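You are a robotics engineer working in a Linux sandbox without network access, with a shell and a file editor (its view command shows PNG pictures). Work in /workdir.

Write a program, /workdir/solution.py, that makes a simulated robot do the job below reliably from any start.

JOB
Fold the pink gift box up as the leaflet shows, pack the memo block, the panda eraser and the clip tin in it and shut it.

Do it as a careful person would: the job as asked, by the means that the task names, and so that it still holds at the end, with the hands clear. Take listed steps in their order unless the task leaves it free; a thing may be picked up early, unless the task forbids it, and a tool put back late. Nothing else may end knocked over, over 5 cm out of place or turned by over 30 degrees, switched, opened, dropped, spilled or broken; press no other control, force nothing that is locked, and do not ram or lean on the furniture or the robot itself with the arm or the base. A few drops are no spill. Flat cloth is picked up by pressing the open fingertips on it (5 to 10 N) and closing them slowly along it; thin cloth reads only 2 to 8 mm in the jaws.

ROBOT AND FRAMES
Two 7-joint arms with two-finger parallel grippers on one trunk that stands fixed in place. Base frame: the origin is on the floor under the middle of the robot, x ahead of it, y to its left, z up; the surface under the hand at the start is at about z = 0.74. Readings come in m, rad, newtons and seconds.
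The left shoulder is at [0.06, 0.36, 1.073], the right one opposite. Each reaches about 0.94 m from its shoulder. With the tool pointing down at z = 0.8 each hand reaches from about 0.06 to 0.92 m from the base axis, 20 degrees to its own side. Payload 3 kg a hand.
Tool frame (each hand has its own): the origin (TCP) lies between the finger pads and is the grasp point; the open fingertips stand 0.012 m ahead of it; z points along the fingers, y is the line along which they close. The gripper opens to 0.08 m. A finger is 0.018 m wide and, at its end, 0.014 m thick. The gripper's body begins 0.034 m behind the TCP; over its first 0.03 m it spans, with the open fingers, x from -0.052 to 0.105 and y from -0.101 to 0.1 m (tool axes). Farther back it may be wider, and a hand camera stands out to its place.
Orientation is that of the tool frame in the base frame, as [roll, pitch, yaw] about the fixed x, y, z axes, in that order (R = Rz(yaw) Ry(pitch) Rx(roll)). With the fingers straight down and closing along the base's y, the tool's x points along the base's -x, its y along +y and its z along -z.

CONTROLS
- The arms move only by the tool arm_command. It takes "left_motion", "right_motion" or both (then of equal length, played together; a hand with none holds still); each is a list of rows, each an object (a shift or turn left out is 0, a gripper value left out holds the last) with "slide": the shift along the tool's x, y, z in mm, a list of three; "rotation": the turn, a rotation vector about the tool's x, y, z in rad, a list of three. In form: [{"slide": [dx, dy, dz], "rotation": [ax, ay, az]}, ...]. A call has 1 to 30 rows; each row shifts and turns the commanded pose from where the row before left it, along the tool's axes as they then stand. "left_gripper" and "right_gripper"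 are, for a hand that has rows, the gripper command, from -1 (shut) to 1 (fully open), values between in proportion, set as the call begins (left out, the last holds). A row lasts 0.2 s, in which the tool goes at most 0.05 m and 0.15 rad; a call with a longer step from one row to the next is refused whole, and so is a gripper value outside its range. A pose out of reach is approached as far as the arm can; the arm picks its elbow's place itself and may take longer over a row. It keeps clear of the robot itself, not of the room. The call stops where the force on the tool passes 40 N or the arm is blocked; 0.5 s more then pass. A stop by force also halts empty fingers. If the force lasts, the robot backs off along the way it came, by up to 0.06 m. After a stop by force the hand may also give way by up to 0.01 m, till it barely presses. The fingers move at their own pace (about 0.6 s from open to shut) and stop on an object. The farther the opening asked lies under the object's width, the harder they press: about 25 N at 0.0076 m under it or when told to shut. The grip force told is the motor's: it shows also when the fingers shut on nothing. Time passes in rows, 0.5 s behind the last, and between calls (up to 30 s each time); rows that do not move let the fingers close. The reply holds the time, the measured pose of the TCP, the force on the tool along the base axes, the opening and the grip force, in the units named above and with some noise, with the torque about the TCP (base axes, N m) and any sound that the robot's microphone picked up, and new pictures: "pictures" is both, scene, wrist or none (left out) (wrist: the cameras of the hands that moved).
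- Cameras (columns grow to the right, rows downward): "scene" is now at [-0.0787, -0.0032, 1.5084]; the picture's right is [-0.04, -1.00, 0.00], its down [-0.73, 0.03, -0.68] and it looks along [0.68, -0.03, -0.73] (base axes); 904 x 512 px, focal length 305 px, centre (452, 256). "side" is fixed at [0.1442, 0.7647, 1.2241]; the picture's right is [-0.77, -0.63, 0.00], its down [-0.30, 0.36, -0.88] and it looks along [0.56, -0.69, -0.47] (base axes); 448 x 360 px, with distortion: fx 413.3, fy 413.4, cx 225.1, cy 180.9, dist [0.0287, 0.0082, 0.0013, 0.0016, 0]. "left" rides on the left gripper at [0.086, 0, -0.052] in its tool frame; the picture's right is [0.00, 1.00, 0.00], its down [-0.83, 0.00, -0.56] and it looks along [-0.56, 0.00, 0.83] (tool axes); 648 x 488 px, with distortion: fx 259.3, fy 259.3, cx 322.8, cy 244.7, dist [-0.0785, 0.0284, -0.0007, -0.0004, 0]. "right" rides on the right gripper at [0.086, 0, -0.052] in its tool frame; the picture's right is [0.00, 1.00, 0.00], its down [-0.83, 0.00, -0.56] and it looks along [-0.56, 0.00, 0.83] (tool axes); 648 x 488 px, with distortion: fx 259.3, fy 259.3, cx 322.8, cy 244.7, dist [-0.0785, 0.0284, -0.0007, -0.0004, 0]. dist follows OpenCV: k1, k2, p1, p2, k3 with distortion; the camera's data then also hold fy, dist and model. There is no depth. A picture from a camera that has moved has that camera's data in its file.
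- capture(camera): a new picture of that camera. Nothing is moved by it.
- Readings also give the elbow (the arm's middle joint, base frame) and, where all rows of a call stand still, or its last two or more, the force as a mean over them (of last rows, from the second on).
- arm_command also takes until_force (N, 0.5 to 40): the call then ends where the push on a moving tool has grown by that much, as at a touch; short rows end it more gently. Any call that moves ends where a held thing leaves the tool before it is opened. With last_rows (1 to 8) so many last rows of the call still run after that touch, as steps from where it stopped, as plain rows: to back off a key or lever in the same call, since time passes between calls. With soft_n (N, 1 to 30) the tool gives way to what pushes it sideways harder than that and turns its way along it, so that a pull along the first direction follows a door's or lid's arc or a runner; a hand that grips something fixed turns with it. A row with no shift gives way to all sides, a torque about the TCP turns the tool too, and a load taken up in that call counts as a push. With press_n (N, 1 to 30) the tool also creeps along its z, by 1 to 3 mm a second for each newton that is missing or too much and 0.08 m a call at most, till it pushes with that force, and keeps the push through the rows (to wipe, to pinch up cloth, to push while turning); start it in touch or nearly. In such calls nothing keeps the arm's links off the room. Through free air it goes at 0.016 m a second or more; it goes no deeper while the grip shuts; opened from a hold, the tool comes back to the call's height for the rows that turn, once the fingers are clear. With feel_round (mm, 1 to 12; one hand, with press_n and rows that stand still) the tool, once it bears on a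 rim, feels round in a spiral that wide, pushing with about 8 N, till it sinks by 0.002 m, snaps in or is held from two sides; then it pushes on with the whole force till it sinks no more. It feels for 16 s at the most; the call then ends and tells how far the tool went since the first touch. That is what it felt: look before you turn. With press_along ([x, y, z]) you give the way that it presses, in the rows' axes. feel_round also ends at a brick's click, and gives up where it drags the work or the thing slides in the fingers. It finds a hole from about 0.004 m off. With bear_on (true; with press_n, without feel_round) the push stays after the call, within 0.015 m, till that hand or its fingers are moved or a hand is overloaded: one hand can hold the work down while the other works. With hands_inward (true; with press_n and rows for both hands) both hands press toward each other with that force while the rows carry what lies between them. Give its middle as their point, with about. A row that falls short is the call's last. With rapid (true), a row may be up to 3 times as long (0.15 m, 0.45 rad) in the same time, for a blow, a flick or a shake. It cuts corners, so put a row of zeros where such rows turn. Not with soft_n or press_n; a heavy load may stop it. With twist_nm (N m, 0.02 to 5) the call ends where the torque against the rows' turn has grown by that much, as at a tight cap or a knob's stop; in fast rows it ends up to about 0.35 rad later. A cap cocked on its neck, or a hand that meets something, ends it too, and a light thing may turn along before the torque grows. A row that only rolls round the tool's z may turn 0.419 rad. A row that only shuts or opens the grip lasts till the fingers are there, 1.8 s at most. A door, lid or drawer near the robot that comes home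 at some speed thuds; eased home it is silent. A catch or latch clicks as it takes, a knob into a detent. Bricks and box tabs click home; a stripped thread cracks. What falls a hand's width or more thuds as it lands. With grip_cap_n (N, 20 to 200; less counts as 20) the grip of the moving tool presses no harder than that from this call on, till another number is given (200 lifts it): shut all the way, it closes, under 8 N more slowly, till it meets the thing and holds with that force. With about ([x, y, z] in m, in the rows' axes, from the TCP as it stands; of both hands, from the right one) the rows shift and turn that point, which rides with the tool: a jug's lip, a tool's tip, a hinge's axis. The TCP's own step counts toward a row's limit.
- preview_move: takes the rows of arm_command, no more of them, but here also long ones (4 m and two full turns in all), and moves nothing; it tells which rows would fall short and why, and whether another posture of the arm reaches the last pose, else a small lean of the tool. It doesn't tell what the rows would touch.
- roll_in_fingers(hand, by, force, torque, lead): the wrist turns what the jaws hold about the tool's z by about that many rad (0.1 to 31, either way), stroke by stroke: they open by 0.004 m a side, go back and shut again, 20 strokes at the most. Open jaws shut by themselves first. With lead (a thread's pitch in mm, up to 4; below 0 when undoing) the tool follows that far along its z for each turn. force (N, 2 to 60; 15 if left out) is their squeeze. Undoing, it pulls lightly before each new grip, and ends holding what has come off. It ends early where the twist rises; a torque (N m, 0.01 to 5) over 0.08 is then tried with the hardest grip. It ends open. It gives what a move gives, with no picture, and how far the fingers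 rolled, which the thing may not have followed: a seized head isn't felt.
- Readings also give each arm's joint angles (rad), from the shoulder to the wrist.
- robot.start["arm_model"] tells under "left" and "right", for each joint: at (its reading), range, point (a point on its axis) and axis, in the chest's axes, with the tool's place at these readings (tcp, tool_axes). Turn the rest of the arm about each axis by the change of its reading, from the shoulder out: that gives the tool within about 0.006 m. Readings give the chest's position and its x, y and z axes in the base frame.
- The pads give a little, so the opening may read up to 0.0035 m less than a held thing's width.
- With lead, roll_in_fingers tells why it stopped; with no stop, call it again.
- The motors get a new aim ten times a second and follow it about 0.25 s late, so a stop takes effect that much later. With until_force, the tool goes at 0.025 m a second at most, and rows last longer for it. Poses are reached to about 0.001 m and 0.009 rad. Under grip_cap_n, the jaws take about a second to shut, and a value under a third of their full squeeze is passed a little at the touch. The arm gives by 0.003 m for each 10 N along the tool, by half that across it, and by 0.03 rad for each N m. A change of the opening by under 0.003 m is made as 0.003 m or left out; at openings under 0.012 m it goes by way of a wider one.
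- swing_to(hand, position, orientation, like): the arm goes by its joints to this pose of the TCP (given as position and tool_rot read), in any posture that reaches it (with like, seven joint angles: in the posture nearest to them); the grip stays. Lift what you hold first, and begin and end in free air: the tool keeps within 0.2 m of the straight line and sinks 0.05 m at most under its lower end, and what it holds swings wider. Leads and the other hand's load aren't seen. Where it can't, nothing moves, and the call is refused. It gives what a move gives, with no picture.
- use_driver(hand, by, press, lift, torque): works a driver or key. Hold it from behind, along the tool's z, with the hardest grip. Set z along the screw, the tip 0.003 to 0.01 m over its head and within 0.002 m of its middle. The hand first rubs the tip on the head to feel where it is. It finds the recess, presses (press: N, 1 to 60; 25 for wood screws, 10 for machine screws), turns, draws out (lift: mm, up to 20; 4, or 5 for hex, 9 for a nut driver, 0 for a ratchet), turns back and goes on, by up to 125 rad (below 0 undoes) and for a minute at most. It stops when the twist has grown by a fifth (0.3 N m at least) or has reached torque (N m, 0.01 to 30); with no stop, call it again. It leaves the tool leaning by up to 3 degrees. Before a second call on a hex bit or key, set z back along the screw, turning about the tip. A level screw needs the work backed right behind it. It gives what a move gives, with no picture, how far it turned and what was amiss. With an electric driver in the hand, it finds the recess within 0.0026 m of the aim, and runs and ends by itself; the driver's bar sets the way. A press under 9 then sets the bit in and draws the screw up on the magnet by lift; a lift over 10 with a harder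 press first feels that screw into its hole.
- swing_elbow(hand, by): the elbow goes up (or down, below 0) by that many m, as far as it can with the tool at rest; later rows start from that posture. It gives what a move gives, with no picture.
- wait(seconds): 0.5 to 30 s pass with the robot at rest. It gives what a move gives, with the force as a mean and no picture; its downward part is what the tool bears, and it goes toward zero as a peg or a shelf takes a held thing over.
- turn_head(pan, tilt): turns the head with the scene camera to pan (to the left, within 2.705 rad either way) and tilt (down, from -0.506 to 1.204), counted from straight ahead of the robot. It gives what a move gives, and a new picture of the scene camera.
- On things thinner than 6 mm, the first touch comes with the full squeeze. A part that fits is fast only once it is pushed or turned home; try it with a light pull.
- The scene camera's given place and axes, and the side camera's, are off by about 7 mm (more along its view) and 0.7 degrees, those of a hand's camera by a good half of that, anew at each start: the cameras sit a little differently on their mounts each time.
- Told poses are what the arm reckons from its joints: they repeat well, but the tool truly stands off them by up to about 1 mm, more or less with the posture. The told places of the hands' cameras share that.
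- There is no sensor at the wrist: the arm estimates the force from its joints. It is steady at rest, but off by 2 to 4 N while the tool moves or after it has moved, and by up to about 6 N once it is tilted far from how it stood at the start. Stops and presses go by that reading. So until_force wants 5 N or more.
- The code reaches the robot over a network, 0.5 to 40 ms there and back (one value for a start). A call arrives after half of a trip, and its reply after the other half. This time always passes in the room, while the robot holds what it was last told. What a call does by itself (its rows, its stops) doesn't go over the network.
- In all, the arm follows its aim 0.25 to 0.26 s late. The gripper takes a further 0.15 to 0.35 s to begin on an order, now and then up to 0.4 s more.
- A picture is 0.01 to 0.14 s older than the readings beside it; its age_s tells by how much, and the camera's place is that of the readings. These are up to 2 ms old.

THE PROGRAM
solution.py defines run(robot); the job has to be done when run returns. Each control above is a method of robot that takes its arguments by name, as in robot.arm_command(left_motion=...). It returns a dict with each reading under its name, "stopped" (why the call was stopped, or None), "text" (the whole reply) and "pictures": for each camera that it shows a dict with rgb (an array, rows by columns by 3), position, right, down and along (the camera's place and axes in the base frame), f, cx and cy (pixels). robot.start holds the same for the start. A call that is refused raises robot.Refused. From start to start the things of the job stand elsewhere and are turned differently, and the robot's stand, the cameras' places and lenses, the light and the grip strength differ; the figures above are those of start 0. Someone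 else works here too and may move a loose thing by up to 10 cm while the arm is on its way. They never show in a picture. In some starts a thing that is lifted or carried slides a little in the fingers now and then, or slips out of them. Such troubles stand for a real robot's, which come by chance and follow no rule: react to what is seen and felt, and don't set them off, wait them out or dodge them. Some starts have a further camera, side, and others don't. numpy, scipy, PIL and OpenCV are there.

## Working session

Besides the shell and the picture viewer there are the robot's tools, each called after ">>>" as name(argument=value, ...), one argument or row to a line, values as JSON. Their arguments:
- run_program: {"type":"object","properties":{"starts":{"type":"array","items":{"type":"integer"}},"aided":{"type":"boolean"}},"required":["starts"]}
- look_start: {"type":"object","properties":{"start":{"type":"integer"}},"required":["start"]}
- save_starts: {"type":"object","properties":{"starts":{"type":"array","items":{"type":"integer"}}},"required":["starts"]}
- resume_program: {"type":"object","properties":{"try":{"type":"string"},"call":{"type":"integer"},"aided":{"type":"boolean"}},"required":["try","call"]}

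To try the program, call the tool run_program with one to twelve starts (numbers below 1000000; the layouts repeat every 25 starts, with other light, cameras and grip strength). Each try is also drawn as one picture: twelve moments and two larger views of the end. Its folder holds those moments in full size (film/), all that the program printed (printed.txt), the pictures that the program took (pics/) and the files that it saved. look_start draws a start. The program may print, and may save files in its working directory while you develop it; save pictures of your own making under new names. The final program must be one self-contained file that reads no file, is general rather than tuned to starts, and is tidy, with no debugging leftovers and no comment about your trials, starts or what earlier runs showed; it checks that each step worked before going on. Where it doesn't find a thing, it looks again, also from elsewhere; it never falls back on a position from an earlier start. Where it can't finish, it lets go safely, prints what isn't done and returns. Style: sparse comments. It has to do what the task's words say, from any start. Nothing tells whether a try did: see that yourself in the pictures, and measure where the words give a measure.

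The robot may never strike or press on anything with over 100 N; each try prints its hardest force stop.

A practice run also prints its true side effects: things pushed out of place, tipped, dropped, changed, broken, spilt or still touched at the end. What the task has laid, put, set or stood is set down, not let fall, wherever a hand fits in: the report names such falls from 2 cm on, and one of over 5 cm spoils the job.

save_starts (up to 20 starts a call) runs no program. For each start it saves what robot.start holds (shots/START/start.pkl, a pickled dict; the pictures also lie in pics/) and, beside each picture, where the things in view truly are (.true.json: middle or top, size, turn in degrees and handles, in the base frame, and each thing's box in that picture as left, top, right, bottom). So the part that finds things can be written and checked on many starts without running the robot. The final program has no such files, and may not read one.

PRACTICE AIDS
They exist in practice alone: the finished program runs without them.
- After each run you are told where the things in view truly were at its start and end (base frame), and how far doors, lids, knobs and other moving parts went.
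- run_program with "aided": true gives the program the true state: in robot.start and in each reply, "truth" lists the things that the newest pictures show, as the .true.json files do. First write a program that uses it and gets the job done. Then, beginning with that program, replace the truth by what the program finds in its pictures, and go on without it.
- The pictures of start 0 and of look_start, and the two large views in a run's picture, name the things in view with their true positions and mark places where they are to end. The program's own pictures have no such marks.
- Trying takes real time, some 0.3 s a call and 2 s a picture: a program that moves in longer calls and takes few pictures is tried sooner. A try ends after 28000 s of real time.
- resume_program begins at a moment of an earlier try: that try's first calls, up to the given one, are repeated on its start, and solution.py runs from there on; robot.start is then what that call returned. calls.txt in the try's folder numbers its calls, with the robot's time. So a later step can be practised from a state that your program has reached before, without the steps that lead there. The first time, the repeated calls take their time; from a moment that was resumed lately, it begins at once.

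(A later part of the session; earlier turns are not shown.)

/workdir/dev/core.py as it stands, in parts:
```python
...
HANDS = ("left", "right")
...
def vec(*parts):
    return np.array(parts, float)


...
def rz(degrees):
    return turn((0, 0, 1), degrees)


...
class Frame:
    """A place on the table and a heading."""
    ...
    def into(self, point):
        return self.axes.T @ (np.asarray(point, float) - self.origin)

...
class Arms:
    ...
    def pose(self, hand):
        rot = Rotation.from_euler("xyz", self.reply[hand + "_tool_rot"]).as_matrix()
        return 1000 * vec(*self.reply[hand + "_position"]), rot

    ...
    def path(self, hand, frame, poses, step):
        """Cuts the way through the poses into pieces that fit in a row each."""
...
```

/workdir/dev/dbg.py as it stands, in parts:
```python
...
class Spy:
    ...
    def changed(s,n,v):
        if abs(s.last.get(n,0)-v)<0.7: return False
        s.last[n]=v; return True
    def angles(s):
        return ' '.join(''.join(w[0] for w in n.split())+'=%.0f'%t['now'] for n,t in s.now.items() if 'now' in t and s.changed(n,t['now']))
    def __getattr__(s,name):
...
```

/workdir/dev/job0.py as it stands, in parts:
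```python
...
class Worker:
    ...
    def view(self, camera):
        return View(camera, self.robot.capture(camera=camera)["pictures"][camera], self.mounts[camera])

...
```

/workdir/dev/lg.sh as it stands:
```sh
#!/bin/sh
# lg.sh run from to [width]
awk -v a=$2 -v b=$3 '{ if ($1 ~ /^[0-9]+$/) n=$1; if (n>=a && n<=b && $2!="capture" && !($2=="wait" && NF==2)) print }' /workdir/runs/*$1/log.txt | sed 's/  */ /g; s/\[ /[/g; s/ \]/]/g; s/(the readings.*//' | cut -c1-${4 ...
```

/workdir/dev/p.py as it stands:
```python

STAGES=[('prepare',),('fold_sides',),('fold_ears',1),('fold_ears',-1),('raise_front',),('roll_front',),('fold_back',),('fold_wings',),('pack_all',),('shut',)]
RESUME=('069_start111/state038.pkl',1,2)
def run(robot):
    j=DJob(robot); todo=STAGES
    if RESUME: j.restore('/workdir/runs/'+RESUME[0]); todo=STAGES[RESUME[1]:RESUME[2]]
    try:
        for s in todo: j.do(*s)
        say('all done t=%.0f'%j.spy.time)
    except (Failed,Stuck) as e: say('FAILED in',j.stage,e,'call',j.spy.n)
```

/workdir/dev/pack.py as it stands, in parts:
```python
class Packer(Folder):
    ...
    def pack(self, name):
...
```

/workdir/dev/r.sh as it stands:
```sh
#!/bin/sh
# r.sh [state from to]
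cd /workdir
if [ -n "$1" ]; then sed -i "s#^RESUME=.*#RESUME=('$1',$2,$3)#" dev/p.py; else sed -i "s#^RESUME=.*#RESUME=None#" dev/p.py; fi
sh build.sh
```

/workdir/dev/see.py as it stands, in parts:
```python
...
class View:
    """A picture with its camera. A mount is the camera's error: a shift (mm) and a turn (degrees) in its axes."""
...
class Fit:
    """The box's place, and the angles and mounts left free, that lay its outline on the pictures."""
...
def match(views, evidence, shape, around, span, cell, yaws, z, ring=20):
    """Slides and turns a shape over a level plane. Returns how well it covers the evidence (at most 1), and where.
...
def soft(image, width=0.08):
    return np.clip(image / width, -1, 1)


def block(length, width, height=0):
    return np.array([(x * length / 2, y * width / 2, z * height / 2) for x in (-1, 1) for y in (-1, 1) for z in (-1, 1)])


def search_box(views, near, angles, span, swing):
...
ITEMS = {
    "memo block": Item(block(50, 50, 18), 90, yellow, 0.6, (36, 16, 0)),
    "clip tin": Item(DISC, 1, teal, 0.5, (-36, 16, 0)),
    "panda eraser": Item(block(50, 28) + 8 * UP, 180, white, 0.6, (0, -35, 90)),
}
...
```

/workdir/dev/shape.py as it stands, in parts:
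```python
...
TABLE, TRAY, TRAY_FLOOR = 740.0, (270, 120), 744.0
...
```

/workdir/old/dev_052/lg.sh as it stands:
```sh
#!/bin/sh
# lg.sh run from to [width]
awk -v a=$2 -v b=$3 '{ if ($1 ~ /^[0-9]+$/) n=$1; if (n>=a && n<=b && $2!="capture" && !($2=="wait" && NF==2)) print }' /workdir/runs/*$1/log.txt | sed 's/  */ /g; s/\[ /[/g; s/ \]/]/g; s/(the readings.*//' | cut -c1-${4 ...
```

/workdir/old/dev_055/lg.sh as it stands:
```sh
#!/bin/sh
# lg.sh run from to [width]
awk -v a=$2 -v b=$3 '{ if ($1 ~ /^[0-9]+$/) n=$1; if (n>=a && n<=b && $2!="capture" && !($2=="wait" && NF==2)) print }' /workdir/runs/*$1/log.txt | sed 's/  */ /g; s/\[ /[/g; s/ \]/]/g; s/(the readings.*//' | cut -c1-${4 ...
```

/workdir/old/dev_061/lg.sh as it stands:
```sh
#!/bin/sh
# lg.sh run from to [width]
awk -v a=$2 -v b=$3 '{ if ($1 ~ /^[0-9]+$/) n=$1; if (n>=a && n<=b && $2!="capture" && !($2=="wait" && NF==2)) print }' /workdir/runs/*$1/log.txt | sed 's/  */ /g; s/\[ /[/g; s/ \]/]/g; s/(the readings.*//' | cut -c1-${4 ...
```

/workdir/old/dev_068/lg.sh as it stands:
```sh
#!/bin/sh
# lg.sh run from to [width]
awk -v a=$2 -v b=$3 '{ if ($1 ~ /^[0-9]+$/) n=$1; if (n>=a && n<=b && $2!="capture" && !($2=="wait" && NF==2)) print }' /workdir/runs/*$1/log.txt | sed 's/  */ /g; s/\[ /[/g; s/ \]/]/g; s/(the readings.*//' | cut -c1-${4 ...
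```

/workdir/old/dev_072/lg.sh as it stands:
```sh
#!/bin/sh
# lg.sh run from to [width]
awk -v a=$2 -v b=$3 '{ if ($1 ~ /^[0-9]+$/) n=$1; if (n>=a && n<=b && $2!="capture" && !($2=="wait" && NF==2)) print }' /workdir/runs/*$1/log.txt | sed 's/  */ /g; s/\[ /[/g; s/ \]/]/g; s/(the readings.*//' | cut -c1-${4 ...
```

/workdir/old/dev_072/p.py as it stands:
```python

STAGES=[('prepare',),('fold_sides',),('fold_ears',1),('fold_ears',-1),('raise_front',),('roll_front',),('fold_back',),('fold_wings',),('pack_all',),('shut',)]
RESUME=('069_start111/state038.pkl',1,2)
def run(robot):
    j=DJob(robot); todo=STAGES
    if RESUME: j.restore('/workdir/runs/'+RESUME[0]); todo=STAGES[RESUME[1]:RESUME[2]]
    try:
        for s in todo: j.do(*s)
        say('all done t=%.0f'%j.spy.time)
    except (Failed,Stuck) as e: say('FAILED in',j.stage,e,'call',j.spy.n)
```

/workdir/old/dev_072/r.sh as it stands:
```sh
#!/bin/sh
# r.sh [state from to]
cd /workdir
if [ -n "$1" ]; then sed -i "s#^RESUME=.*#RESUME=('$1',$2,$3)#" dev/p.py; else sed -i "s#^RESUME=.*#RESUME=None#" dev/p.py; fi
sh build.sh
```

View /tmp/m.png

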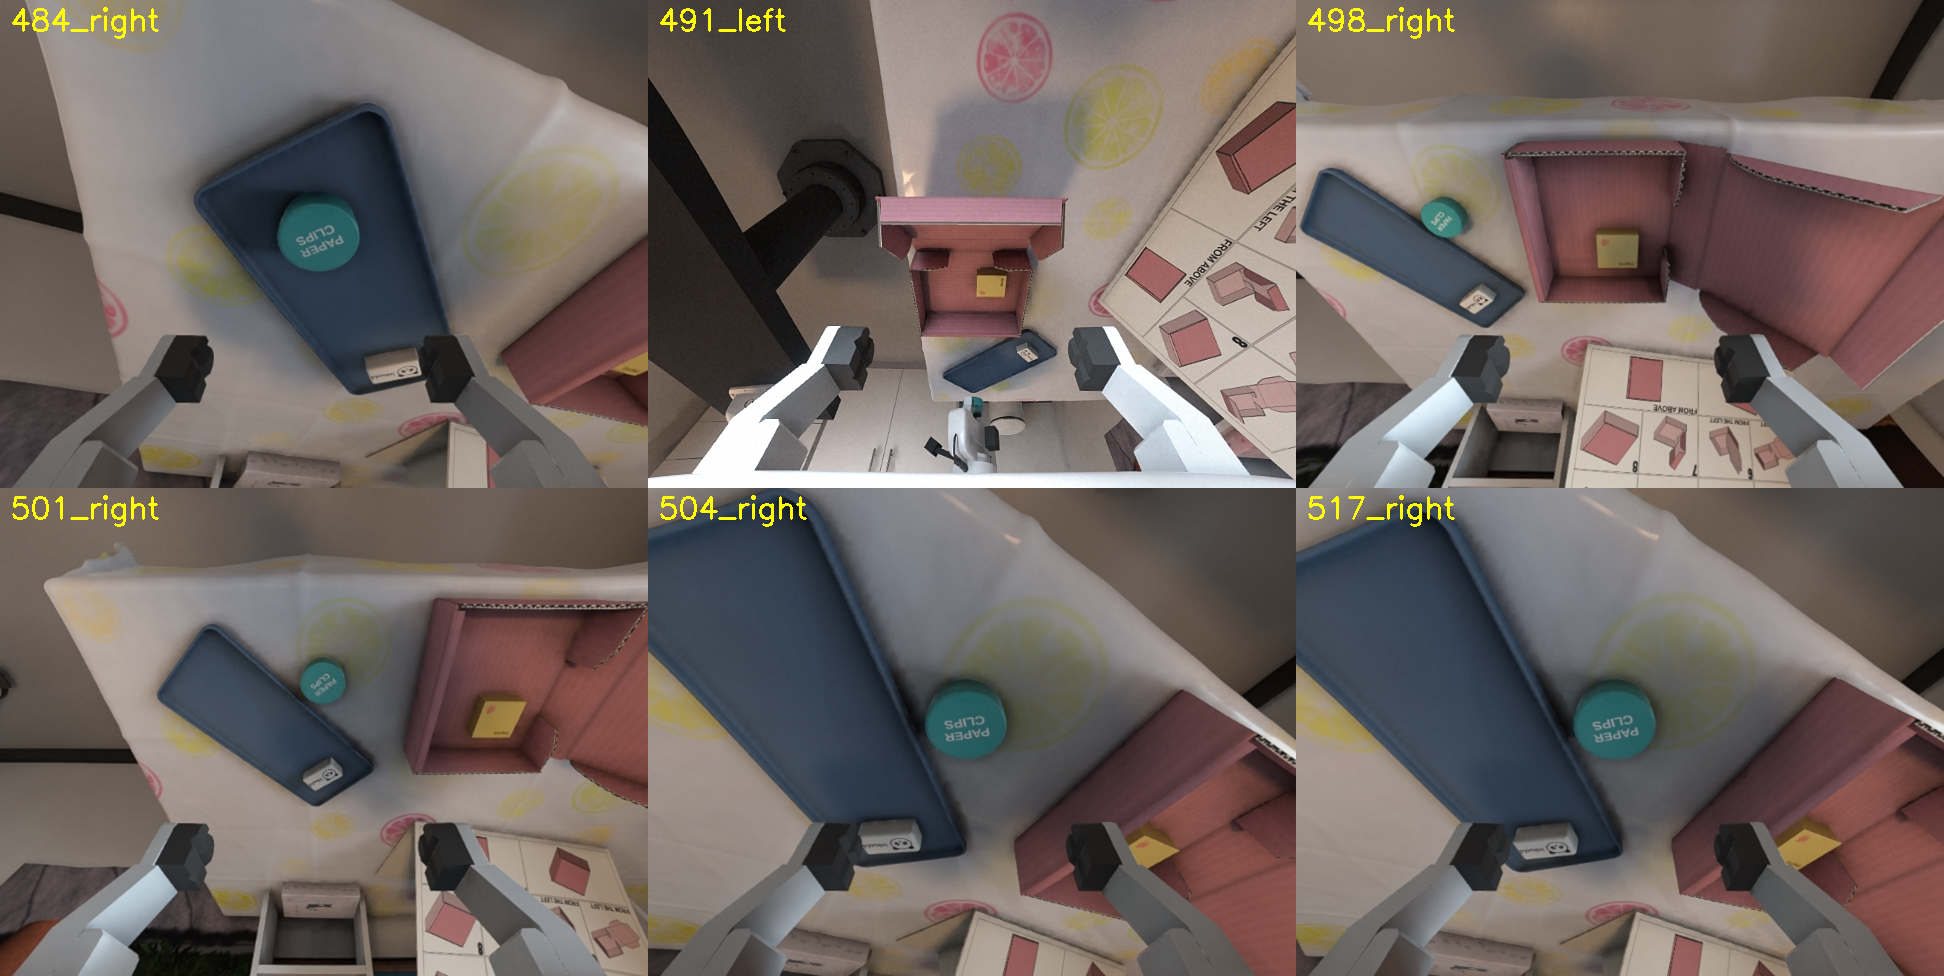

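```bash
cd /workdir; cat dev/lib.py; cat dev/fault.py; cat build.sh; cat runs/072_start300009/pics/007_left.json | head -c 600; echo; cat > dev/mkstate.py <<'E'
# mkstate.py run call x y yaw edge trayx trayy trayyaw
import sys,glob,json,pickle,numpy as np,cv2
sys.path.insert(0,'/workdir/old'); from final_072 import *
run,call=sys.argv[1],int(sys.argv[2]); x,y,yaw,edge,tx,ty,tyaw=map(float,sys.argv[3:])
def load(f):
    p=json.load(open(f[:-4]+'.json')); p['rgb']=cv2.imread(f)[...,::-1].copy(); return View(f[:-4].split('_')[-1],p,np.zeros(6))
F=sorted(f for f in glob.glob(f'/workdir/runs/{run}/pics/*.png') if '/000_' not in f)[1:7]
views=[load(f) for f in F]; box=search_box(views[:1],Frame(600,100,TABLE,0),{},300,60)[1]
for c in (1,3,6):
    fit=Fit(views[:c],box,{},calibrate=HANDS,reaches=(14,10,6,4,3)); box=fit.box
print(fit.share,box.origin,box.yaw,fit.mounts)
angles={'far':89,'near':89,'front':89.5,'top':80,'inner':99,'back':34,'lid':9,'flap':51,'far wing':89,'near wing':89,**{f'{s} {e} ear':90 for s in('far','near') for e in('back','front')}}
pickle.dump(dict(box=(x,y,740,yaw),angles=angles,mounts={'scene':np.zeros(6),**fit.mounts},edge=edge,tray=(tx,ty,740,tyaw),goal=(x,y,740,0),bearing=set(),items={}),open(f'/workdir/runs/{run}/state{call:03d}.pkl','wb'))
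E
python dev/mkstate.py 072_start300009 426 611 119 0 508 679 -133 44; awk '$1+0>=395 && $1+0<=416' runs/072_start300009/calls.txt | tr '\n' ';'
```

```text
import pickle,json,glob,time
for f in ('core','shape','see'): exec(open(f'/workdir/dev/{f}.py').read())
np.set_printoptions(precision=2,suppress=True,linewidth=200)
def shot(n):
    s=pickle.load(open(f'/workdir/shots/{n}/start.pkl','rb')); T={}
    for f in glob.glob(f'/workdir/shots/{n}/pics/*.true.json'): T.update({t['name']:t for t in json.load(open(f))['things']})
    return s,T
def draw(view,fit,k=0,sc=1):
    im=cv2.resize(view.picture['rgb'][...,::-1].copy(),None,fx=sc,fy=sc,interpolation=cv2.INTER_CUBIC)
    v=view.moved(fit.mounts)
    for g in v.project(placed(fit.box,folded(fit.angles),EDGE_NAMES,EDGE_POINTS+1.5*UP)): cv2.circle(im,tuple(np.round((g+.5)*sc-.5).astype(int).tolist()),1,(255,0,0),-1)
    o=sum(len(p[0]) for p in fit.pairs[:k])
    for g,e in zip(fit.pairs[k][3],fit.miss[o:]): cv2.circle(im,tuple(np.round((g+.5)*sc-.5).astype(int).tolist()),2,(0,255,0) if abs(e)<1.5 else (0,0,255),-1)
    return cv2.rotate(im,cv2.ROTATE_180)
def load(run,k):
    d=pickle.load(open(glob.glob(f'/workdir/runs/*{run}*/v{k:03d}.pkl')[0],'rb')); p=dict(d['pic']); p['rgb']=cv2.imdecode(p.pop('png'),1)
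    d['view']=View(d['camera'],p,d['mount']); d['box']=Frame(*d['box']); d['true']=d['true'] and Frame(*d['true']); return d
def sheet(ims,cols):
    while len(ims)%cols: ims.append(ims[0]*0)
    cv2.imwrite('/workdir/pics/a.png',np.vstack([np.hstack(ims[i:i+cols]) for i in range(0,len(ims),cols)]))
s=open('/workdir/solution.py').read()
def sub(a,b):
    global s
    assert s.count(a)==1,a
    s=s.replace(a,b)
sub("for extra in (0, 2, 4):","for extra in self.extras():")
sub("""tip(92, 91), tip(88.5, 85), tip(82, 79.5), tip(74.5, 76), tip(63.5 - extra, 75), step=2)""","""*[tip(92, 91), tip(88.5, 85), tip(82, 79.5), tip(74.5, 76), tip(63.5 - extra, 75)][:1 if extra<0 else 9], step=2)""")
sub("""        for z in (18, 12, 6):
""","""        if self.fault('roll'): raise Stuck('injected')
        for z in (18, 12, 6):
""")
sub("""    def retreat(s):
""","""    def fault(s,kind):
        mode=int(1e4*s.spy.start['left_position'][0])%3; done=s.__dict__.setdefault('faults',set())
        if kind in done or kind not in (('roll','local'),('outer',),('roll','outer'))[mode]: return False
        done.add(kind); say('INJECT',kind); return True
    def extras(s): return (-28,2,4) if s.fault('local') else (-28,) if s.fault('outer') else (0,2,4)
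    def retreat(s):
""")
open('/workdir/solution.py','w').write(s)
cd /workdir; cat dev/core.py dev/shape.py dev/see.py dev/job0.py dev/fold.py dev/pack.py dev/job1.py dev/dbg.py dev/p.py > solution.py; python3 -m py_compile solution.py
{"position": [0.7088, 0.3923, 0.9919], "right": [1.0, -0.0007, 0.0045], "down": [-0.0031, -0.8235, 0.5674], "along": [0.0033, -0.5674, -0.8235], "f": 259.3, "cx": 322.8, "cy": 244.7, "fy": 259.3, "dist": [-0.0785, 0.0284, -0.0007, -0.0004, 0], "model": "radial", "age_s": 0.041}
0.850864553314121 [706.80588607 235.39001485 740.        ] -4.855880364709747 {'left': array([ 1.52069115, -2.94764851,  1.37016056, -0.22493385, -0.3726444 ,
       -0.06893303]), 'right': array([ 4.11939325, -2.52864256,  5.4655706 , -0.13798211, -0.31252318,
        0.17107133])}
395 787.1 s wait;396 790.8 s arm_command;397 794.1 s arm_command;398 796.6 s wait;399 798.8 s arm_command;400 800.5 s arm_command;401 804.6 s arm_command;402 805.3 s arm_command;403 806.3 s wait;404 806.3 s capture;405 808.2 s arm_command;406 812.7 s arm_command;407 813.7 s wait;408 813.7 s capture;409 816.2 s arm_command;410 817.2 s wait;411 817.2 s capture;412 818.3 s arm_command;413 821.0 s arm_command;414 823.3 s arm_command;415 824.8 s arm_command;416 825.9 s arm_command;
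```

```bash
cd /workdir; python - <<'E'
p='dev/p.py'; s=open(p).read()
s=s.replace("('pack_all',),('shut',)]","('pack_all',),('shut',),('pack','clip tin'),('pack','panda eraser')]").replace("todo=STAGES\n","todo=STAGES[:10]\n")
open(p,'w').write(s)
p='dev/dbg.py'; s=open(p).read()
old="        return ' '.join(''.join(w[0] for w in n.split())+'=%.0f'%t['now'] for n,t in s.now.items() if 'now' in t and s.changed(n,t['now']))"
new=old+"+''.join(' %s@%s t%s'%(n.split()[1],(vec(*t['centre'])*1000).astype(int),t['tilt']) for n,t in s.now.items() if n in ITEMS and s.changed(n,500*sum(t['centre'])+t['tilt']/5))"
assert old in s; open(p,'w').write(s.replace(old,new))
E
sh dev/r.sh 072_start300009/state426.pkl 10 11
```

```text
(no output)
```

>>> resume_program(
  try="072_start300009",
  call=426,
  aided=true,
)

```text
start 300009: the program ran to its end; ended at 898 s after 40 calls; force stops 0; side effects: none; picture: runs/073_start300009/film.png
truly, at the start (base frame, m): pink gift box middle [0.707, 0.237, 0.741], turned -5.0 degrees; memo block middle [0.682, -0.129, 0.753], turned -43.0 degrees; pink gift box inside top [0.707, 0.238, 0.743], turned -5.0 degrees; panda eraser middle [0.74, -0.073, 0.752], turned -52.0 degrees; clip tin middle [0.619, -0.19, 0.753], turned -46.0 degrees; pink gift box left side middle [0.591, 0.246, 0.741], turned to 0.0 degrees (shut 90.0, open 0.0); pink gift box left back ear middle [0.6, 0.352, 0.741], turned to 0.0 degrees (shut 90.0, open 0.0); blue present tray middle [0.676, -0.134, 0.746], turned -136.0 degrees; pink gift box left front ear middle [0.582, 0.139, 0.741], turned to -0.0 degrees (shut 90.0, open 0.0); pink gift box left lid wing middle [0.619, 0.455, 0.741], turned to 0.0 degrees (shut 90.0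, open 0.0); pink gift box back wall middle [0.715, 0.342, 0.741], turned to -0.0 degrees (shut 90.0, open 0.0); pink gift box lid middle [0.724, 0.443, 0.741], turned to 0.0 degrees (shut 90.0, open 0.0); pink gift box front wall middle [0.698, 0.131, 0.741], turned to -0.0 degrees (shut 90.0, open 0.0); pink gift box wall top middle [0.696, 0.103, 0.741], turned to -0.0 degrees (shut 90.0, open 0.0); pink gift box inner wall middle [0.693, 0.076, 0.741], turned to -0.0 degrees (shut 90.0, open 0.0); pink gift box right side middle [0.822, 0.227, 0.741], turned to 0.0 degrees (shut 90.0, open 0.0)
truly, at the end (base frame, m): pink gift box middle [0.611, 0.119, 0.741], turned 0.0 degrees; memo block middle [0.646, 0.136, 0.752], turned -90.0 degrees; pink gift box inside top [0.611, 0.12, 0.743], turned 0.0 degrees; panda eraser middle [0.74, -0.073, 0.752], turned -52.0 degrees; clip tin middle [0.575, 0.136, 0.752], turned -84.0 degrees; pink gift box lid flap middle [0.61, 0.35, 0.894], turned to 50.8 degrees (shut 90.0, open 0.0); pink gift box left lid wing middle [0.523, 0.285, 0.838], turned to 90.2 degrees (shut 90.0, open 0.0); pink gift box left side middle [0.519, 0.118, 0.766], turned to 88.7 degrees (shut 90.0, open 0.0); pink gift box left back ear middle [0.546, 0.196, 0.767], turned to 91.0 degrees (shut 90.0, open 0.0); pink gift box wall top middle [0.611, 0.04, 0.791], turned to 80.1 degrees (shut 90.0, open 0.0); pink gift box lid middle [0.61, 0.296, 0.822], turned to 9.1 degrees (shut 90.0, open 0.0); pink gift box left front ear middle [0.549, 0.04, 0.767], turned to 89.6 degrees (shut 90.0, open 0.0); pink gift box right lid wing middle [0.698, 0.286, 0.838], turned to 89.1 degrees (shut 90.0, open 0.0); pink gift box inner wall middle [0.611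, 0.044, 0.768], turned to 98.9 degrees (shut 90.0, open 0.0); pink gift box front wall middle [0.611, 0.037, 0.766], turned to 89.5 degrees (shut 90.0, open 0.0); pink gift box back wall middle [0.611, 0.221, 0.755], turned to 34.3 degrees (shut 90.0, open 0.0)
truly, parts that move: pink gift box left side turns from 90 (shut) to 0 (open) degrees: 0 at the start, -0.1 to 145.2 on the way, 88.7 at the end; pink gift box left back ear turns from 90 (shut) to 0 (open) degrees: 0 at the start, -20.4 to 157 on the way, 91 at the end; pink gift box left front ear turns from 90 (shut) to 0 (open) degrees: -0 at the start, -20.1 to 156.9 on the way, 89.6 at the end; pink gift box left lid wing turns from 90 (shut) to 0 (open) degrees: 0 at the start, -0.4 to 154.9 on the way, 90.2 at the end; pink gift box back wall turns from 90 (shut) to 0 (open) degrees: -0 at the start, -6.2 to 34.3 on the way, 34.3 at the end; pink gift box lid turns from 90 (shut) to 0 (open) degrees: 0 at the start, -0.2 to 30 on the way, 9.1 at the end; pink gift box front wall turns from 90 (shut) to 0 (open) degrees: -0 at the start, -2.3 to 91.9 on the way, 89.5 at the end; pink gift box wall top turns from 90 (shut) to 0 (open) degrees: -0 at the start, -0.5 to 98.2 on the way, 80.1 at the end
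all done t=898
```

```bash
cd /workdir; sh dev/lg.sh 073_start300009 420 470 330
```

```text
427 r [39.1 -252.2 230.5] F [1 0 -1] w80 |o2 [0 0 1] 0 lf=51 l=9 rlw=89 llw=90 wt=80 fw=90 rfe=90 iw=99 lfe=90 bw=34 block@[646 136 752] t0 eraser@[740 -73 752] t0 tin@[619 -190 753] t0 
ITEM v1 memo block None true [646. 136.] z752 tilt 0 None
ITEM v1 panda eraser [738. -72.5] true [740. -73.] z752 tilt 0 dyaw 0
ITEM v1 clip tin [619. -189.5] true [619. -190.] z753 tilt 0 dyaw -42
430 r [9.5 -308. 104.3] F [1 -2 0] w80 |o1 [0 0 1] 0 
ITEM v2 clip tin [619. -188.5] true [619. -190.] z753 tilt 0 dyaw 43
433 r [9.1 -307.5 73.7] F [1 -1 0] w70 |o1 [0 0 1] 0 
434 r [9.1 -307.3 23.9] F [0 -1 -1] w70 |o1 [0 0 1] 0 
435 r [9.3 -307.4 23.6] F [1 -1 -1] w47/23N |o1 [0 0 1] 0 
436 r [9.5 -307.4 85.7] F [0 -1 -1] w47/23N |o1 [0 0 1] 0 tin@[619 -189 815] t0 
437 l [-0.3 240.3 300.4] F [0 0 0] w80 |o2 [0 0 1] 0 
FIT v3 left good 202 0.87 at [610.5 120.] 0.1 doubt [0.4 0.7 0.1] err [-0.5 1.3] 0.1 back=36(34.3) lid=7(9.1)
440 r [-12.3 -149.6 85.7] e[23.7 -165.6 0.7] ea9 F [1 -1 -2] w35 |o1 [0 -1 1] -0 ls=89 rs=89 tin@[596 -38 749] t0 stopped in row 10 (right hand): the held thing left the tool; the commanded pose is now the measured one
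441 r [-12.4 -149.3 85.9] F [1 -1 -2] w62 |o1 [0 -1 1] -0 
442 r [-12.4 -149.4 85.9] F [1 -1 -2] w62 |o1 [0 -1 1] -0 
443 r [-66.6 16.1 233.3] F [1 -1 -1] w80 |o1 [0 -1 1] -0 lbe=91 
ITEM v4 memo block [648. 136.9] true [646. 136.] z752 tilt 0 dyaw 0
ITEM v4 panda eraser [738.5 -73.] true [740. -73.] z752 tilt 0 dyaw 2
ITEM v4 clip tin [596.5 -38.1] true [596. -38.] z749 tilt 0 dyaw -34
446 r [-43.9 -157.9 230.8] F [1 -1 -1] w80 |o1 [0 -1 1] -0 
ITEM v5 memo block [646.5 136.9] true [646. 136.] z752 tilt 0 dyaw 0
ITEM v5 panda eraser [738. -73.5] true [740. -73.] z752 tilt 0 dyaw 1
ITEM v5 clip tin [596.5 -37.1] true [596. -38.] z749 tilt 0 dyaw -37
449 r [-14.1 -156.8 99.9] F [1 -2 -1] w80 |o1 [0 -1 1] -0 
ITEM v6 clip tin [595. -37.1] true [596. -38.] z749 tilt 0 dyaw -41
452 r [-16.1 -156.6 70.1] F [1 -2 -1] w70 |o2 [0 -1 1] -0 
453 r [-15.4 -157.2 19.5] F [0 0 -1] w70 |o2 [0 -1 1] -0 
454 r [-15.4 -157.2 19.5] F [0 0 0] w47/22N |o2 [0 -1 1] -0 
455 r [-15.4 -157. 85.9] F [1 0 -1] w47/22N |o2 [0 -1 1] -0 tin@[595 -37 816] t0 
456 l [-0.5 239.9 300.4] F [-2 -1 0] w80 |o2 [0 -1 1] -0 
FIT v7 left good 202 0.88 at [610.6 119.9] 0.1 doubt [0.4 0.7 0.1] err [-0.6 1.3] -0.1 back=37(None) lid=7(9.1)
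459 r [-36.1 15.6 85.4] F [0 -2 -2] w47/22N |o1 [0 -1 1] -0 rbe=91 tin@[574 136 815] t0 
460 r [-35.8 16.2 42.4] F [1 0 -2] w47/21N |o1 [0 -1 1] -0 tin@[575 136 771] t0 
461 r [-35.6 16.4 23.] e[0.4 0.4 6.3] F [0 -1 0] w47/22N |o1 [0 -1 1] -0 tin@[575 136 752] t0 TOUCH
462 r [-35.5 16.3 23.] F [0 -1 0] w62 |o1 [0 -1 1] -0 
463 r [-35.6 15.6 84.4] F [1 0 -1] w62 |o1 [0 -1 1] -0 
464 r [-66.4 15.8 233.5] F [0 -1 -2] w80 |o2 [0 -1 1] -0 
ITEM v8 memo block [648. 136.4] true [646. 136.] z752 tilt 0 dyaw 0
ITEM v8 panda eraser [739. -73.5] true [740. -73.] z752 tilt 0 dyaw 0
ITEM v8 clip tin [575.6 136.9] true [575. 136.] z752 tilt 0 dyaw -2
DONE pack edge 508.0 goal [611. 119.] tray 3.9392680322837066
all done t=898
```

```bash
cd /workdir; nproc; for r in 055 069 072; do for d in runs/${r}_*; do echo $d $(stat -c %y $d/solution.py | cut -c12-19) $(stat -c %y $d/pics/$(ls $d/pics | head -1) | cut -c12-19) $(stat -c %y $d/pics/$(ls $d/pics | tail -1) | cut -c12-19) $(stat -c %y $d/film.png | cut -c12-19); done; done; ls -la --time-style=full-iso runs/073_start300009 | cut -c30-; ls pics | head -30
```

```text
2
runs/055_start0 18:34:22 00:00:00 00:00:00 00:00:00
runs/055_start10 18:34:58 00:00:00 00:00:00 00:00:00
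runs/055_start12 18:34:58 00:00:00 00:00:00 00:00:00
runs/055_start19 18:34:21 00:00:00 00:00:00 00:00:00
runs/055_start20 18:34:22 00:00:00 00:00:00 00:00:00
runs/055_start3 18:34:20 00:00:00 00:00:00 00:00:00
runs/055_start4 18:34:57 00:00:00 00:00:00 00:00:00
runs/055_start7 18:35:00 00:00:00 00:00:00 00:00:00
runs/069_start101 00:54:14 00:00:00 00:00:00 00:00:00
runs/069_start103 00:54:14 00:00:00 00:00:00 00:00:00
runs/069_start105 00:55:02 00:00:00 00:00:00 00:00:00
runs/069_start111 00:54:14 00:00:00 00:00:00 00:00:00
runs/069_start117 00:55:04 00:00:00 00:00:00 00:00:00
runs/069_start122 00:54:15 00:00:00 00:00:00 00:00:00
runs/072_start1006 01:59:59 00:00:00 00:00:00 00:00:00
runs/072_start20008 02:00:29 00:00:00 00:00:00 00:00:00
runs/072_start300009 01:59:57 00:00:00 00:00:00 00:00:00
runs/072_start4014 01:59:58 00:00:00 00:00:00 00:00:00
runs/072_start50016 01:59:54 00:00:00 00:00:00 00:00:00
runs/072_start600018 02:00:29 00:00:00 00:00:00 00:00:00

 4096 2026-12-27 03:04:38.918501676 +0000 .
 4096 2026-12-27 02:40:09.026567688 +0000 ..
10261 1970-01-01 00:00:00.000000000 +0000 calls.txt
 4096 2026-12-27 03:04:38.906501677 +0000 film
80039 1970-01-01 00:00:00.000000000 +0000 film.png
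 2827 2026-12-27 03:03:58.044511639 +0000 joints.txt
 3603 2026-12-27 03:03:59.387182583 +0000 log.txt
 4096 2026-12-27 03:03:59.056972839 +0000 pics
   15 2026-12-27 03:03:59.387182583 +0000 printed.txt
72762 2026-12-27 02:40:09.035457670 +0000 solution.py
 1438 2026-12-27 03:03:59.387182583 +0000 state466.pkl
63333 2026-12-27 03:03:04.250505928 +0000 v001.pkl
30923 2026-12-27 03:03:08.902657832 +0000 v002.pkl
61768 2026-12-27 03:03:18.893856881 +0000 v003.pkl
68061 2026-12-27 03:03:28.012926784 +0000 v004.pkl
60524 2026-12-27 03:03:31.924744216 +0000 v005.pkl
41540 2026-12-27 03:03:35.520026152 +0000 v006.pkl
60934 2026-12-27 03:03:44.922388405 +0000 v007.pkl
67217 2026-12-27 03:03:59.131529955 +0000 v008.pkl
a.png
all_left.png
all_scene.png
cmp65.png
leaf4.png
leaf67.png
rect0.png
rect1.png
rect2.png
rect3.png
```

```bash
cd /workdir; sh dev/lg.sh 069_start103 449 468 260; cat > dev/t28.py <<'E'
exec(open('/workdir/dev/lib.py').read())
def search_tray2(views, around, span):
    def blue(view): return soft(np.minimum(view.cool - view.warm - 0.2, -view.light - 0.2))
    def shape(yaw): return [block(*TRAY) @ rz(yaw).T]
    rough = match(views, blue, shape, around, span, 4, range(-90, 90, 3), TABLE + 9)[1]
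    return match(views, blue, shape, rough.origin, 6, 1.5, rough.yaw + np.arange(-3, 4), TABLE + 9)
for f in sorted(glob.glob('/workdir/runs/069*/v*.pkl')+glob.glob('/workdir/runs/073*/v*.pkl')):
    d=pickle.load(open(f,'rb'))
    if d['camera']!='right' or d['stage'] not in('pack_all','pack') or 'blue present tray' not in d['truth']: continue
    d=load(f.split('/')[-2],int(f[-7:-4])); t=d['truth']['blue present tray']; c=vec(*t['centre'])*1000
    if d['view'].pose()[0][2]<TABLE+200: continue
    t0=time.time(); s,p=search_tray2([d['view']],c,120); T=Frame(*c[:2],740,t['yaw'])
    print(f.split('/')[-2],f[-7:-4],'%.2f'%s,T.into(p.origin)[:2],'%.0f'%((p.yaw-t['yaw']+90)%180-90),'%.1fs'%(time.time()-t0))
E
python dev/t28.py
```

```text
ITEM v45 clip tin [814. -141.5] true [813. -142.] z753 tilt 0 dyaw 15
451 r [249.2 -230.9 73.5] F [0 1 0] w70 |o1 [0 0 1] 0 
452 r [249.4 -231. 23.1] F [0 2 0] w70 |o1 [0 0 1] 0 
453 r [249.4 -231. 22.8] F [0 2 0] w47/21N |o1 [0 0 1] 0 
454 r [250. -230.7 85.6] F [0 -1 0] w37 |o1 [0 0 1] 0 stopped in row 5 (right hand): the held thing left the tool; the commanded pose is now the measured one
455 r [219.8 -229.7 230.4] F [0 -1 1] w80 |o1 [0 0 1] 0 
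ITEM v46 memo block None true [594. 103.] z752 tilt 0 None
ITEM v46 panda eraser None true [649. -103.] z752 tilt 0 None
ITEM v46 clip tin [809.5 -134.] true [809. -134.] z753 tilt 180 dyaw 31
458 r [215.6 -222.2 230.2] F [1 -1 0] w80 |o2 [0 0 1] 0 
ITEM v47 memo block None true [594. 103.] z752 tilt 0 None
ITEM v47 panda eraser None true [649. -103.] z752 tilt 0 None
ITEM v47 clip tin [810. -134.5] true [809. -134.] z753 tilt 180 dyaw 35
461 r [246. -222.6 103.6] F [-1 0 1] w80 |o2 [0 0 1] 0 
ITEM v48 clip tin [810. -133.5] true [809. -134.] z753 tilt 180 dyaw 31
464 r [245.7 -221.6 74.1] F [0 0 1] w70 |o2 [0 0 1] 0 
465 r [245.7 -221.8 22.9] F [0 0 1] w70 |o2 [0 0 1] 0 
466 r [245.6 -221.8 22.8] F [0 0 1] w47/21N |o2 [0 0 1] 0 
467 r [246.1 -222. 85.7] F [0 0 0] w47/21N |o2 [0 0 1] 0 
468 l [-0. 241.1 299.8] F [1 -1 2] w80 |o0 [0 0 1] 0 
069_start101 040 0.70 [-0.52 -2.45] 1 0.2s
069_start101 044 0.79 [ 2.13 -1.99] 1 0.2s
069_start101 046 0.80 [ 2.13 -1.99] 1 0.2s
069_start101 047 0.81 [ 2.13 -1.99] 1 0.2s
069_start101 051 0.67 [-1.54 -2.21] 1 0.2s
069_start103 040 0.72 [0.97 0.24] 1 0.2s
069_start103 044 0.68 [1.46 0.36] 0 0.2s
069_start103 046 0.69 [1.46 0.36] 1 0.2s
069_start103 047 0.69 [1.46 0.36] 1 0.2s
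069_start103 051 0.80 [-1.82  1.09] 0 0.2s
069_start105 038 0.59 [1.13 0.98] 1 0.2s
069_start105 042 0.66 [1.13 0.98] 0 0.2s
069_start105 046 0.69 [1.13 0.98] 0 0.2s
069_start111 053 0.74 [0.12 1.8 ] 0 0.2s
069_start111 057 0.68 [2.6 1.5] 0 0.2s
069_start111 061 0.85 [1.3  0.75] 0 0.2s
069_start117 049 0.79 [-0.79  0.62] 0 0.2s
069_start117 053 0.85 [-1.18  0.92] 0 0.2s
069_start117 057 0.88 [-0.79  0.62] 0 0.2s
069_start122 045 0.74 [0. 0.] 0 0.2s
069_start122 049 0.86 [-1.5   0.08] 0 0.2s
069_start122 053 0.90 [-0.08 -1.5 ] 0 0.2s
073_start300009 001 0.79 [-1.04 -1.08] -1 0.2s
073_start300009 005 0.85 [-0.32 -1.77] 1 0.2s
```

```bash
cd /workdir; python - <<'E'
import glob,re,os
n=0
for f in sorted(glob.glob('runs/*/log.txt')):
    t=open(f).read()
    parts=re.findall(r'STAGE pack.*?(?:DONE pack|FAILED|\Z)',t,re.S)
    if not parts: continue
    n+=1; L='\n'.join(parts).split('\n')
    for i,l in enumerate(L):
        if 'held thing' in l or 'stopped in row' in l:
            print(f.split('/')[1],re.sub(' +',' ',l)[:150])
            print('    ',[re.sub(' +',' ',x)[:90] for x in L[i:i+12] if x.startswith('ITEM') and ('tilt 0' not in x)][:2])
    for l in L:
        m=re.search(r'r \[.*?([\d.]+)\s*\] e.*w(4\d|50)/.*TOUCH',l)
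        if m and float(m[1])>24.5: print('   high touch',f.split('/')[1],m[1])
print(n,'runs with packing')
E
python - <<'E'
import glob
for d in sorted(glob.glob('/workdir/runs/0[67]*')):
    import os
    if not os.path.exists(d+'/log.txt'): print(d[-18:],open(d+'/calls.txt').read().count('capture'),end='; ')
E
```

```text
   high touch 042_start0 26.9
   high touch 047_start4 25.3
   high touch 053_start21 26.6
057_start58 377 r [ -0.6 -118.2 86.2] e[ -0.6 -83.2 1.2] ea7 F [0 0 0] w23 |o1 [0 0 1] 0 stopped in row 11 (right hand): the held thing left the tool; the command
     []
   high touch 057_start58 26.5
   high touch 063_start77 29.
   high touch 069_start101 25.
069_start103 454 r [ 250. -230.7 85.6] F [ 0 -1 0] w37 |o1 [0 0 1] 0 stopped in row 5 (right hand): the held thing left the tool; the commanded pose is now the mea
     ['ITEM v46 clip tin [ 809.5 -134. ] true [ 809. -134.] z753 tilt 180 dyaw 31']
073_start300009 440 r [ -12.3 -149.6 85.7] e[ 23.7 -165.6 0.7] ea9 F [ 1 -1 -2] w35 |o1 [ 0 -1 1] -0 ls=89 rs=89 tin@[596 -38 749] t0 stopped in row 10 (right hand): 
     []
47 runs with packing
/runs/061_start116 55; /runs/061_start118 50; /runs/061_start124 50; runs/072_start1006 60; uns/072_start20008 56; ns/072_start300009 64; runs/072_start4014 55; uns/072_start50016 63; ns/072_start600018 57; 
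```

```bash
cd /workdir; ls; wc -l dev/*.py; cat dev/pack.py
```

```text
__pycache__
build.sh
dev
dev_old
joints.txt
log.txt
old
pics
runs
shots
solution.py
start0
    25 dev/base0.py
    65 dev/base1.py
    25 dev/clear.py
   178 dev/core.py
    77 dev/dbg.py
    13 dev/ev.py
    20 dev/fault.py
   227 dev/fold.py
   257 dev/job0.py
   219 dev/job1.py
    48 dev/kin.py
    20 dev/lib.py
    15 dev/m.py
    24 dev/main.py
    21 dev/maps.py
    13 dev/mkstate.py
    10 dev/p.py
    44 dev/p_full.py
    10 dev/p_main.py
   147 dev/pack.py
   263 dev/see.py
    91 dev/shape.py
    12 dev/sw.py
    17 dev/t1.py
    16 dev/t10.py
    11 dev/t11.py
    17 dev/t12.py
    10 dev/t13.py
    20 dev/t14.py
    17 dev/t15.py
    18 dev/t16.py
    14 dev/t17.py
    10 dev/t18.py
    15 dev/t19.py
    17 dev/t2.py
     7 dev/t20.py
    12 dev/t21.py
     9 dev/t22.py
    11 dev/t23.py
    13 dev/t24.py
    22 dev/t25.py
     6 dev/t26.py
    14 dev/t27.py
    13 dev/t28.py
    12 dev/t3.py
    18 dev/t4.py
    13 dev/t5.py
    14 dev/t6.py
     3 dev/t7.py
    19 dev/t8.py
     7 dev/t9.py
     8 dev/v.py
  2207 total


class Packer(Folder):
    CARRY = WALL + 36       # the TCP's height with an item in the hand

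    def __init__(self, robot):
        super().__init__(robot)
        self.items, self.source = {}, None

    def floor(self, place):
        if (np.abs(self.box.into(place.origin)[:2]) < (SIDE, END)).all():
            return TABLE + CARD
        return TRAY_FLOOR if (np.abs(self.tray.into(place.origin)[:2]) < vec(*TRAY) / 2).all() else TABLE

    def sight(self, view, name, around, span):
        score, place = search_item(view, ITEMS[name], around.origin, span, self.floor(around))
        if self.floor(place) != self.floor(around):
            score, place = search_item(view, ITEMS[name], place.origin, 10, self.floor(place))
        if score > ITEMS[name].enough:
            self.items[name] = place
            return place

    def bearing_of(self, place):
        """A place's direction from the right shoulder, and how far it lies beyond the upright hand's reach."""
        x, y = place.origin[:2] - SHOULDER
        return np.degrees(np.arctan2(y, x)), max(0, np.hypot(x, y) - REACH)

    def over(self, place, height):
        """The right hand's pose over a place, in the box's frame. It leans for far places."""
        direction, beyond = self.bearing_of(place)
        lean = min(22, beyond / 3.1 / max(0.5, cosd(place.yaw - direction)))
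        axes = rz(place.yaw - self.box.yaw) @ ry(-lean) @ ALONG
        return self.box.into(place.origin + UP * height) - 7 * axes[:, 2] * (1, 1, 0), axes

    def survey(self, name):
        """Looks for an item where it was last, then over the tray, the box and the table around."""
        middle = (self.box.origin + self.tray.origin) / 2
        spots = [self.items.get(name, self.tray).origin, self.tray.origin, self.box.origin, middle,
                 middle + 130 * U, self.tray.origin - 160 * V, middle - 130 * U, self.tray.origin + 130 * U]
        for spot in spots:
            around = Frame(*spot, 0)
            view = self.view_from("right", *self.over(Frame(*(spot - 30 * U), 0), 230))
            for other in ITEMS:
                if other in self.items and other != name:
                    self.sight(view, other, self.items[other], 60)
                elif other != name:
                    self.sight(view, other, around, 200)
            place = self.sight(view, name, around, 200)
            if place:
                return place
        raise Failed(f"the {name} isn't to be seen")

    def clearance(self, name, place, spread):
        """The least room that the other items leave for fingers so far to either side of a place."""
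        tips = [place.out(s * spread * V) for s in (1, -1)]
        return min((np.linalg.norm((tip - other.origin)[:2]) - 42 for tip in tips
                    for key, other in self.items.items() if key != name), default=50)

    def grasp_on(self, name, place):
        """The grasp, as a frame whose y the jaws close along, that leaves the fingers most room."""
        direction, beyond = self.bearing_of(place)

        def merit(grasp):
            gaps = [self.clearance(name, grasp, 42), 12]
            if self.floor(place) == TABLE + CARD:
                gaps += [(vec(SIDE - 17, END - 20) - np.abs(self.box.into(grasp.out(s * 42 * V))[:2])).min() for s in (1, -1)]
            return min(gaps) - abs(grasp.yaw - direction) * (1 + beyond) / 20

        yaws = place.yaw + 90 + max(ITEMS[name].period, 10) * np.arange(-36, 37)
        return max((Frame(*place.origin[:2], self.floor(place), yaw) for yaw in yaws if -50 <= yaw < 130), key=merit)

    def spot_for(self, name):
        """The item's place in the box, or the nearest one that is free."""
        own_u, own_v, yaw = ITEMS[name].place
        own = self.box.out(vec(own_u, own_v, CARD))
        spots = [Frame(*self.box.out(vec(u, v, CARD)), self.box.yaw + yaw)
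                 for u in (own_u, -42, -20, 0, 20, 42) for v in (own_v, -20, 0, 52 if yaw else 32)]
        return max(spots, key=lambda spot: min(self.clearance(name, spot, 36), self.clearance(name, spot, 0) - 16, 0)
                   - np.linalg.norm(spot.origin - own) / 50)

    def holding(self):
        return 44 < self.arms.opening("right") < 54

    def pick(self, name):
        """Returns whether the item hangs in the right hand."""
        hand, place = "right", self.survey(name)
        for _ in range(3):
            seen = self.sight(self.view_from(hand, *self.over(self.grasp_on(name, place), 100)), name, place, 60)
            if seen is None:
                return False
            place, steady = seen, np.linalg.norm(seen.origin - place.origin) < 12
            if steady:
                break
        self.source = grasp = self.grasp_on(name, place)
        self.go(hand, self.over(grasp, 85), self.over(grasp, TIP + 58), opening=70)
        if self.go(hand, self.over(grasp, TIP + 7), step=5, until_force=7):
            self.arms.grip(hand, 0)
            if self.holding():
                self.go(hand, self.above(hand, self.CARRY), step=15, carrying=True)
                return self.holding()
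        self.arms.grip(hand, 70)
        self.go(hand, self.above(hand, self.CARRY))
        return False

    def set_down(self, spot):
        """Lowers the load, and lets go only where it has come down to the floor. Returns whether the hand is free."""
        hand = "right"
        self.go(hand, self.above(hand, self.CARRY), self.over(spot, TABLE + self.CARRY - spot.origin[2]), step=20, carrying=True)
        if self.holding() and self.go(hand, self.over(spot, TIP + 27), step=5, until_force=6, carrying=True):
            self.go(hand, self.over(spot, TIP + 2), step=2, until_force=5, carrying=True)
        free = not self.holding() or self.where(hand)[2] < TIP + 25
        if free:
            self.arms.grip(hand, 62)
        self.go(hand, self.above(hand, self.CARRY), step=20, carrying=True)
        return free

    def packed(self, name):
        if self.holding():
            return False
        place = self.survey(name)
        corners = np.array([self.box.into(place.out(corner)) for corner in ITEMS[name].corners])
        return (np.abs(corners[:, 0]) < 80).all() and (np.abs(corners[:, 1] - 6) < 68).all()

    def pack(self, name):
        def act(attempt):
            if not self.holding() and self.box.distance(self.goal) > 30:
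                self.shift()
                self.park("left", *OVER_ALL)
            if self.holding() or self.pick(name):
                self.look("left", pose=OVER_ALL)
                spot = self.spot_for(name)
                if self.box.distance(self.goal) < 40 and self.set_down(spot):
                    self.items[name] = spot
                else:
                    self.set_down(self.source)

        self.persist(act, lambda: self.packed(name), f"the {name} isn't in the box", tries=7)

    def pack_all(self):
        missing = list(ITEMS)
        for _ in range(3):
            for name in missing:
                self.pack(name)
            missing = [name for name in ITEMS if not self.packed(name)]
            if not missing:
                return
        raise Failed(f"the {missing[0]} doesn't stay in the box")
```

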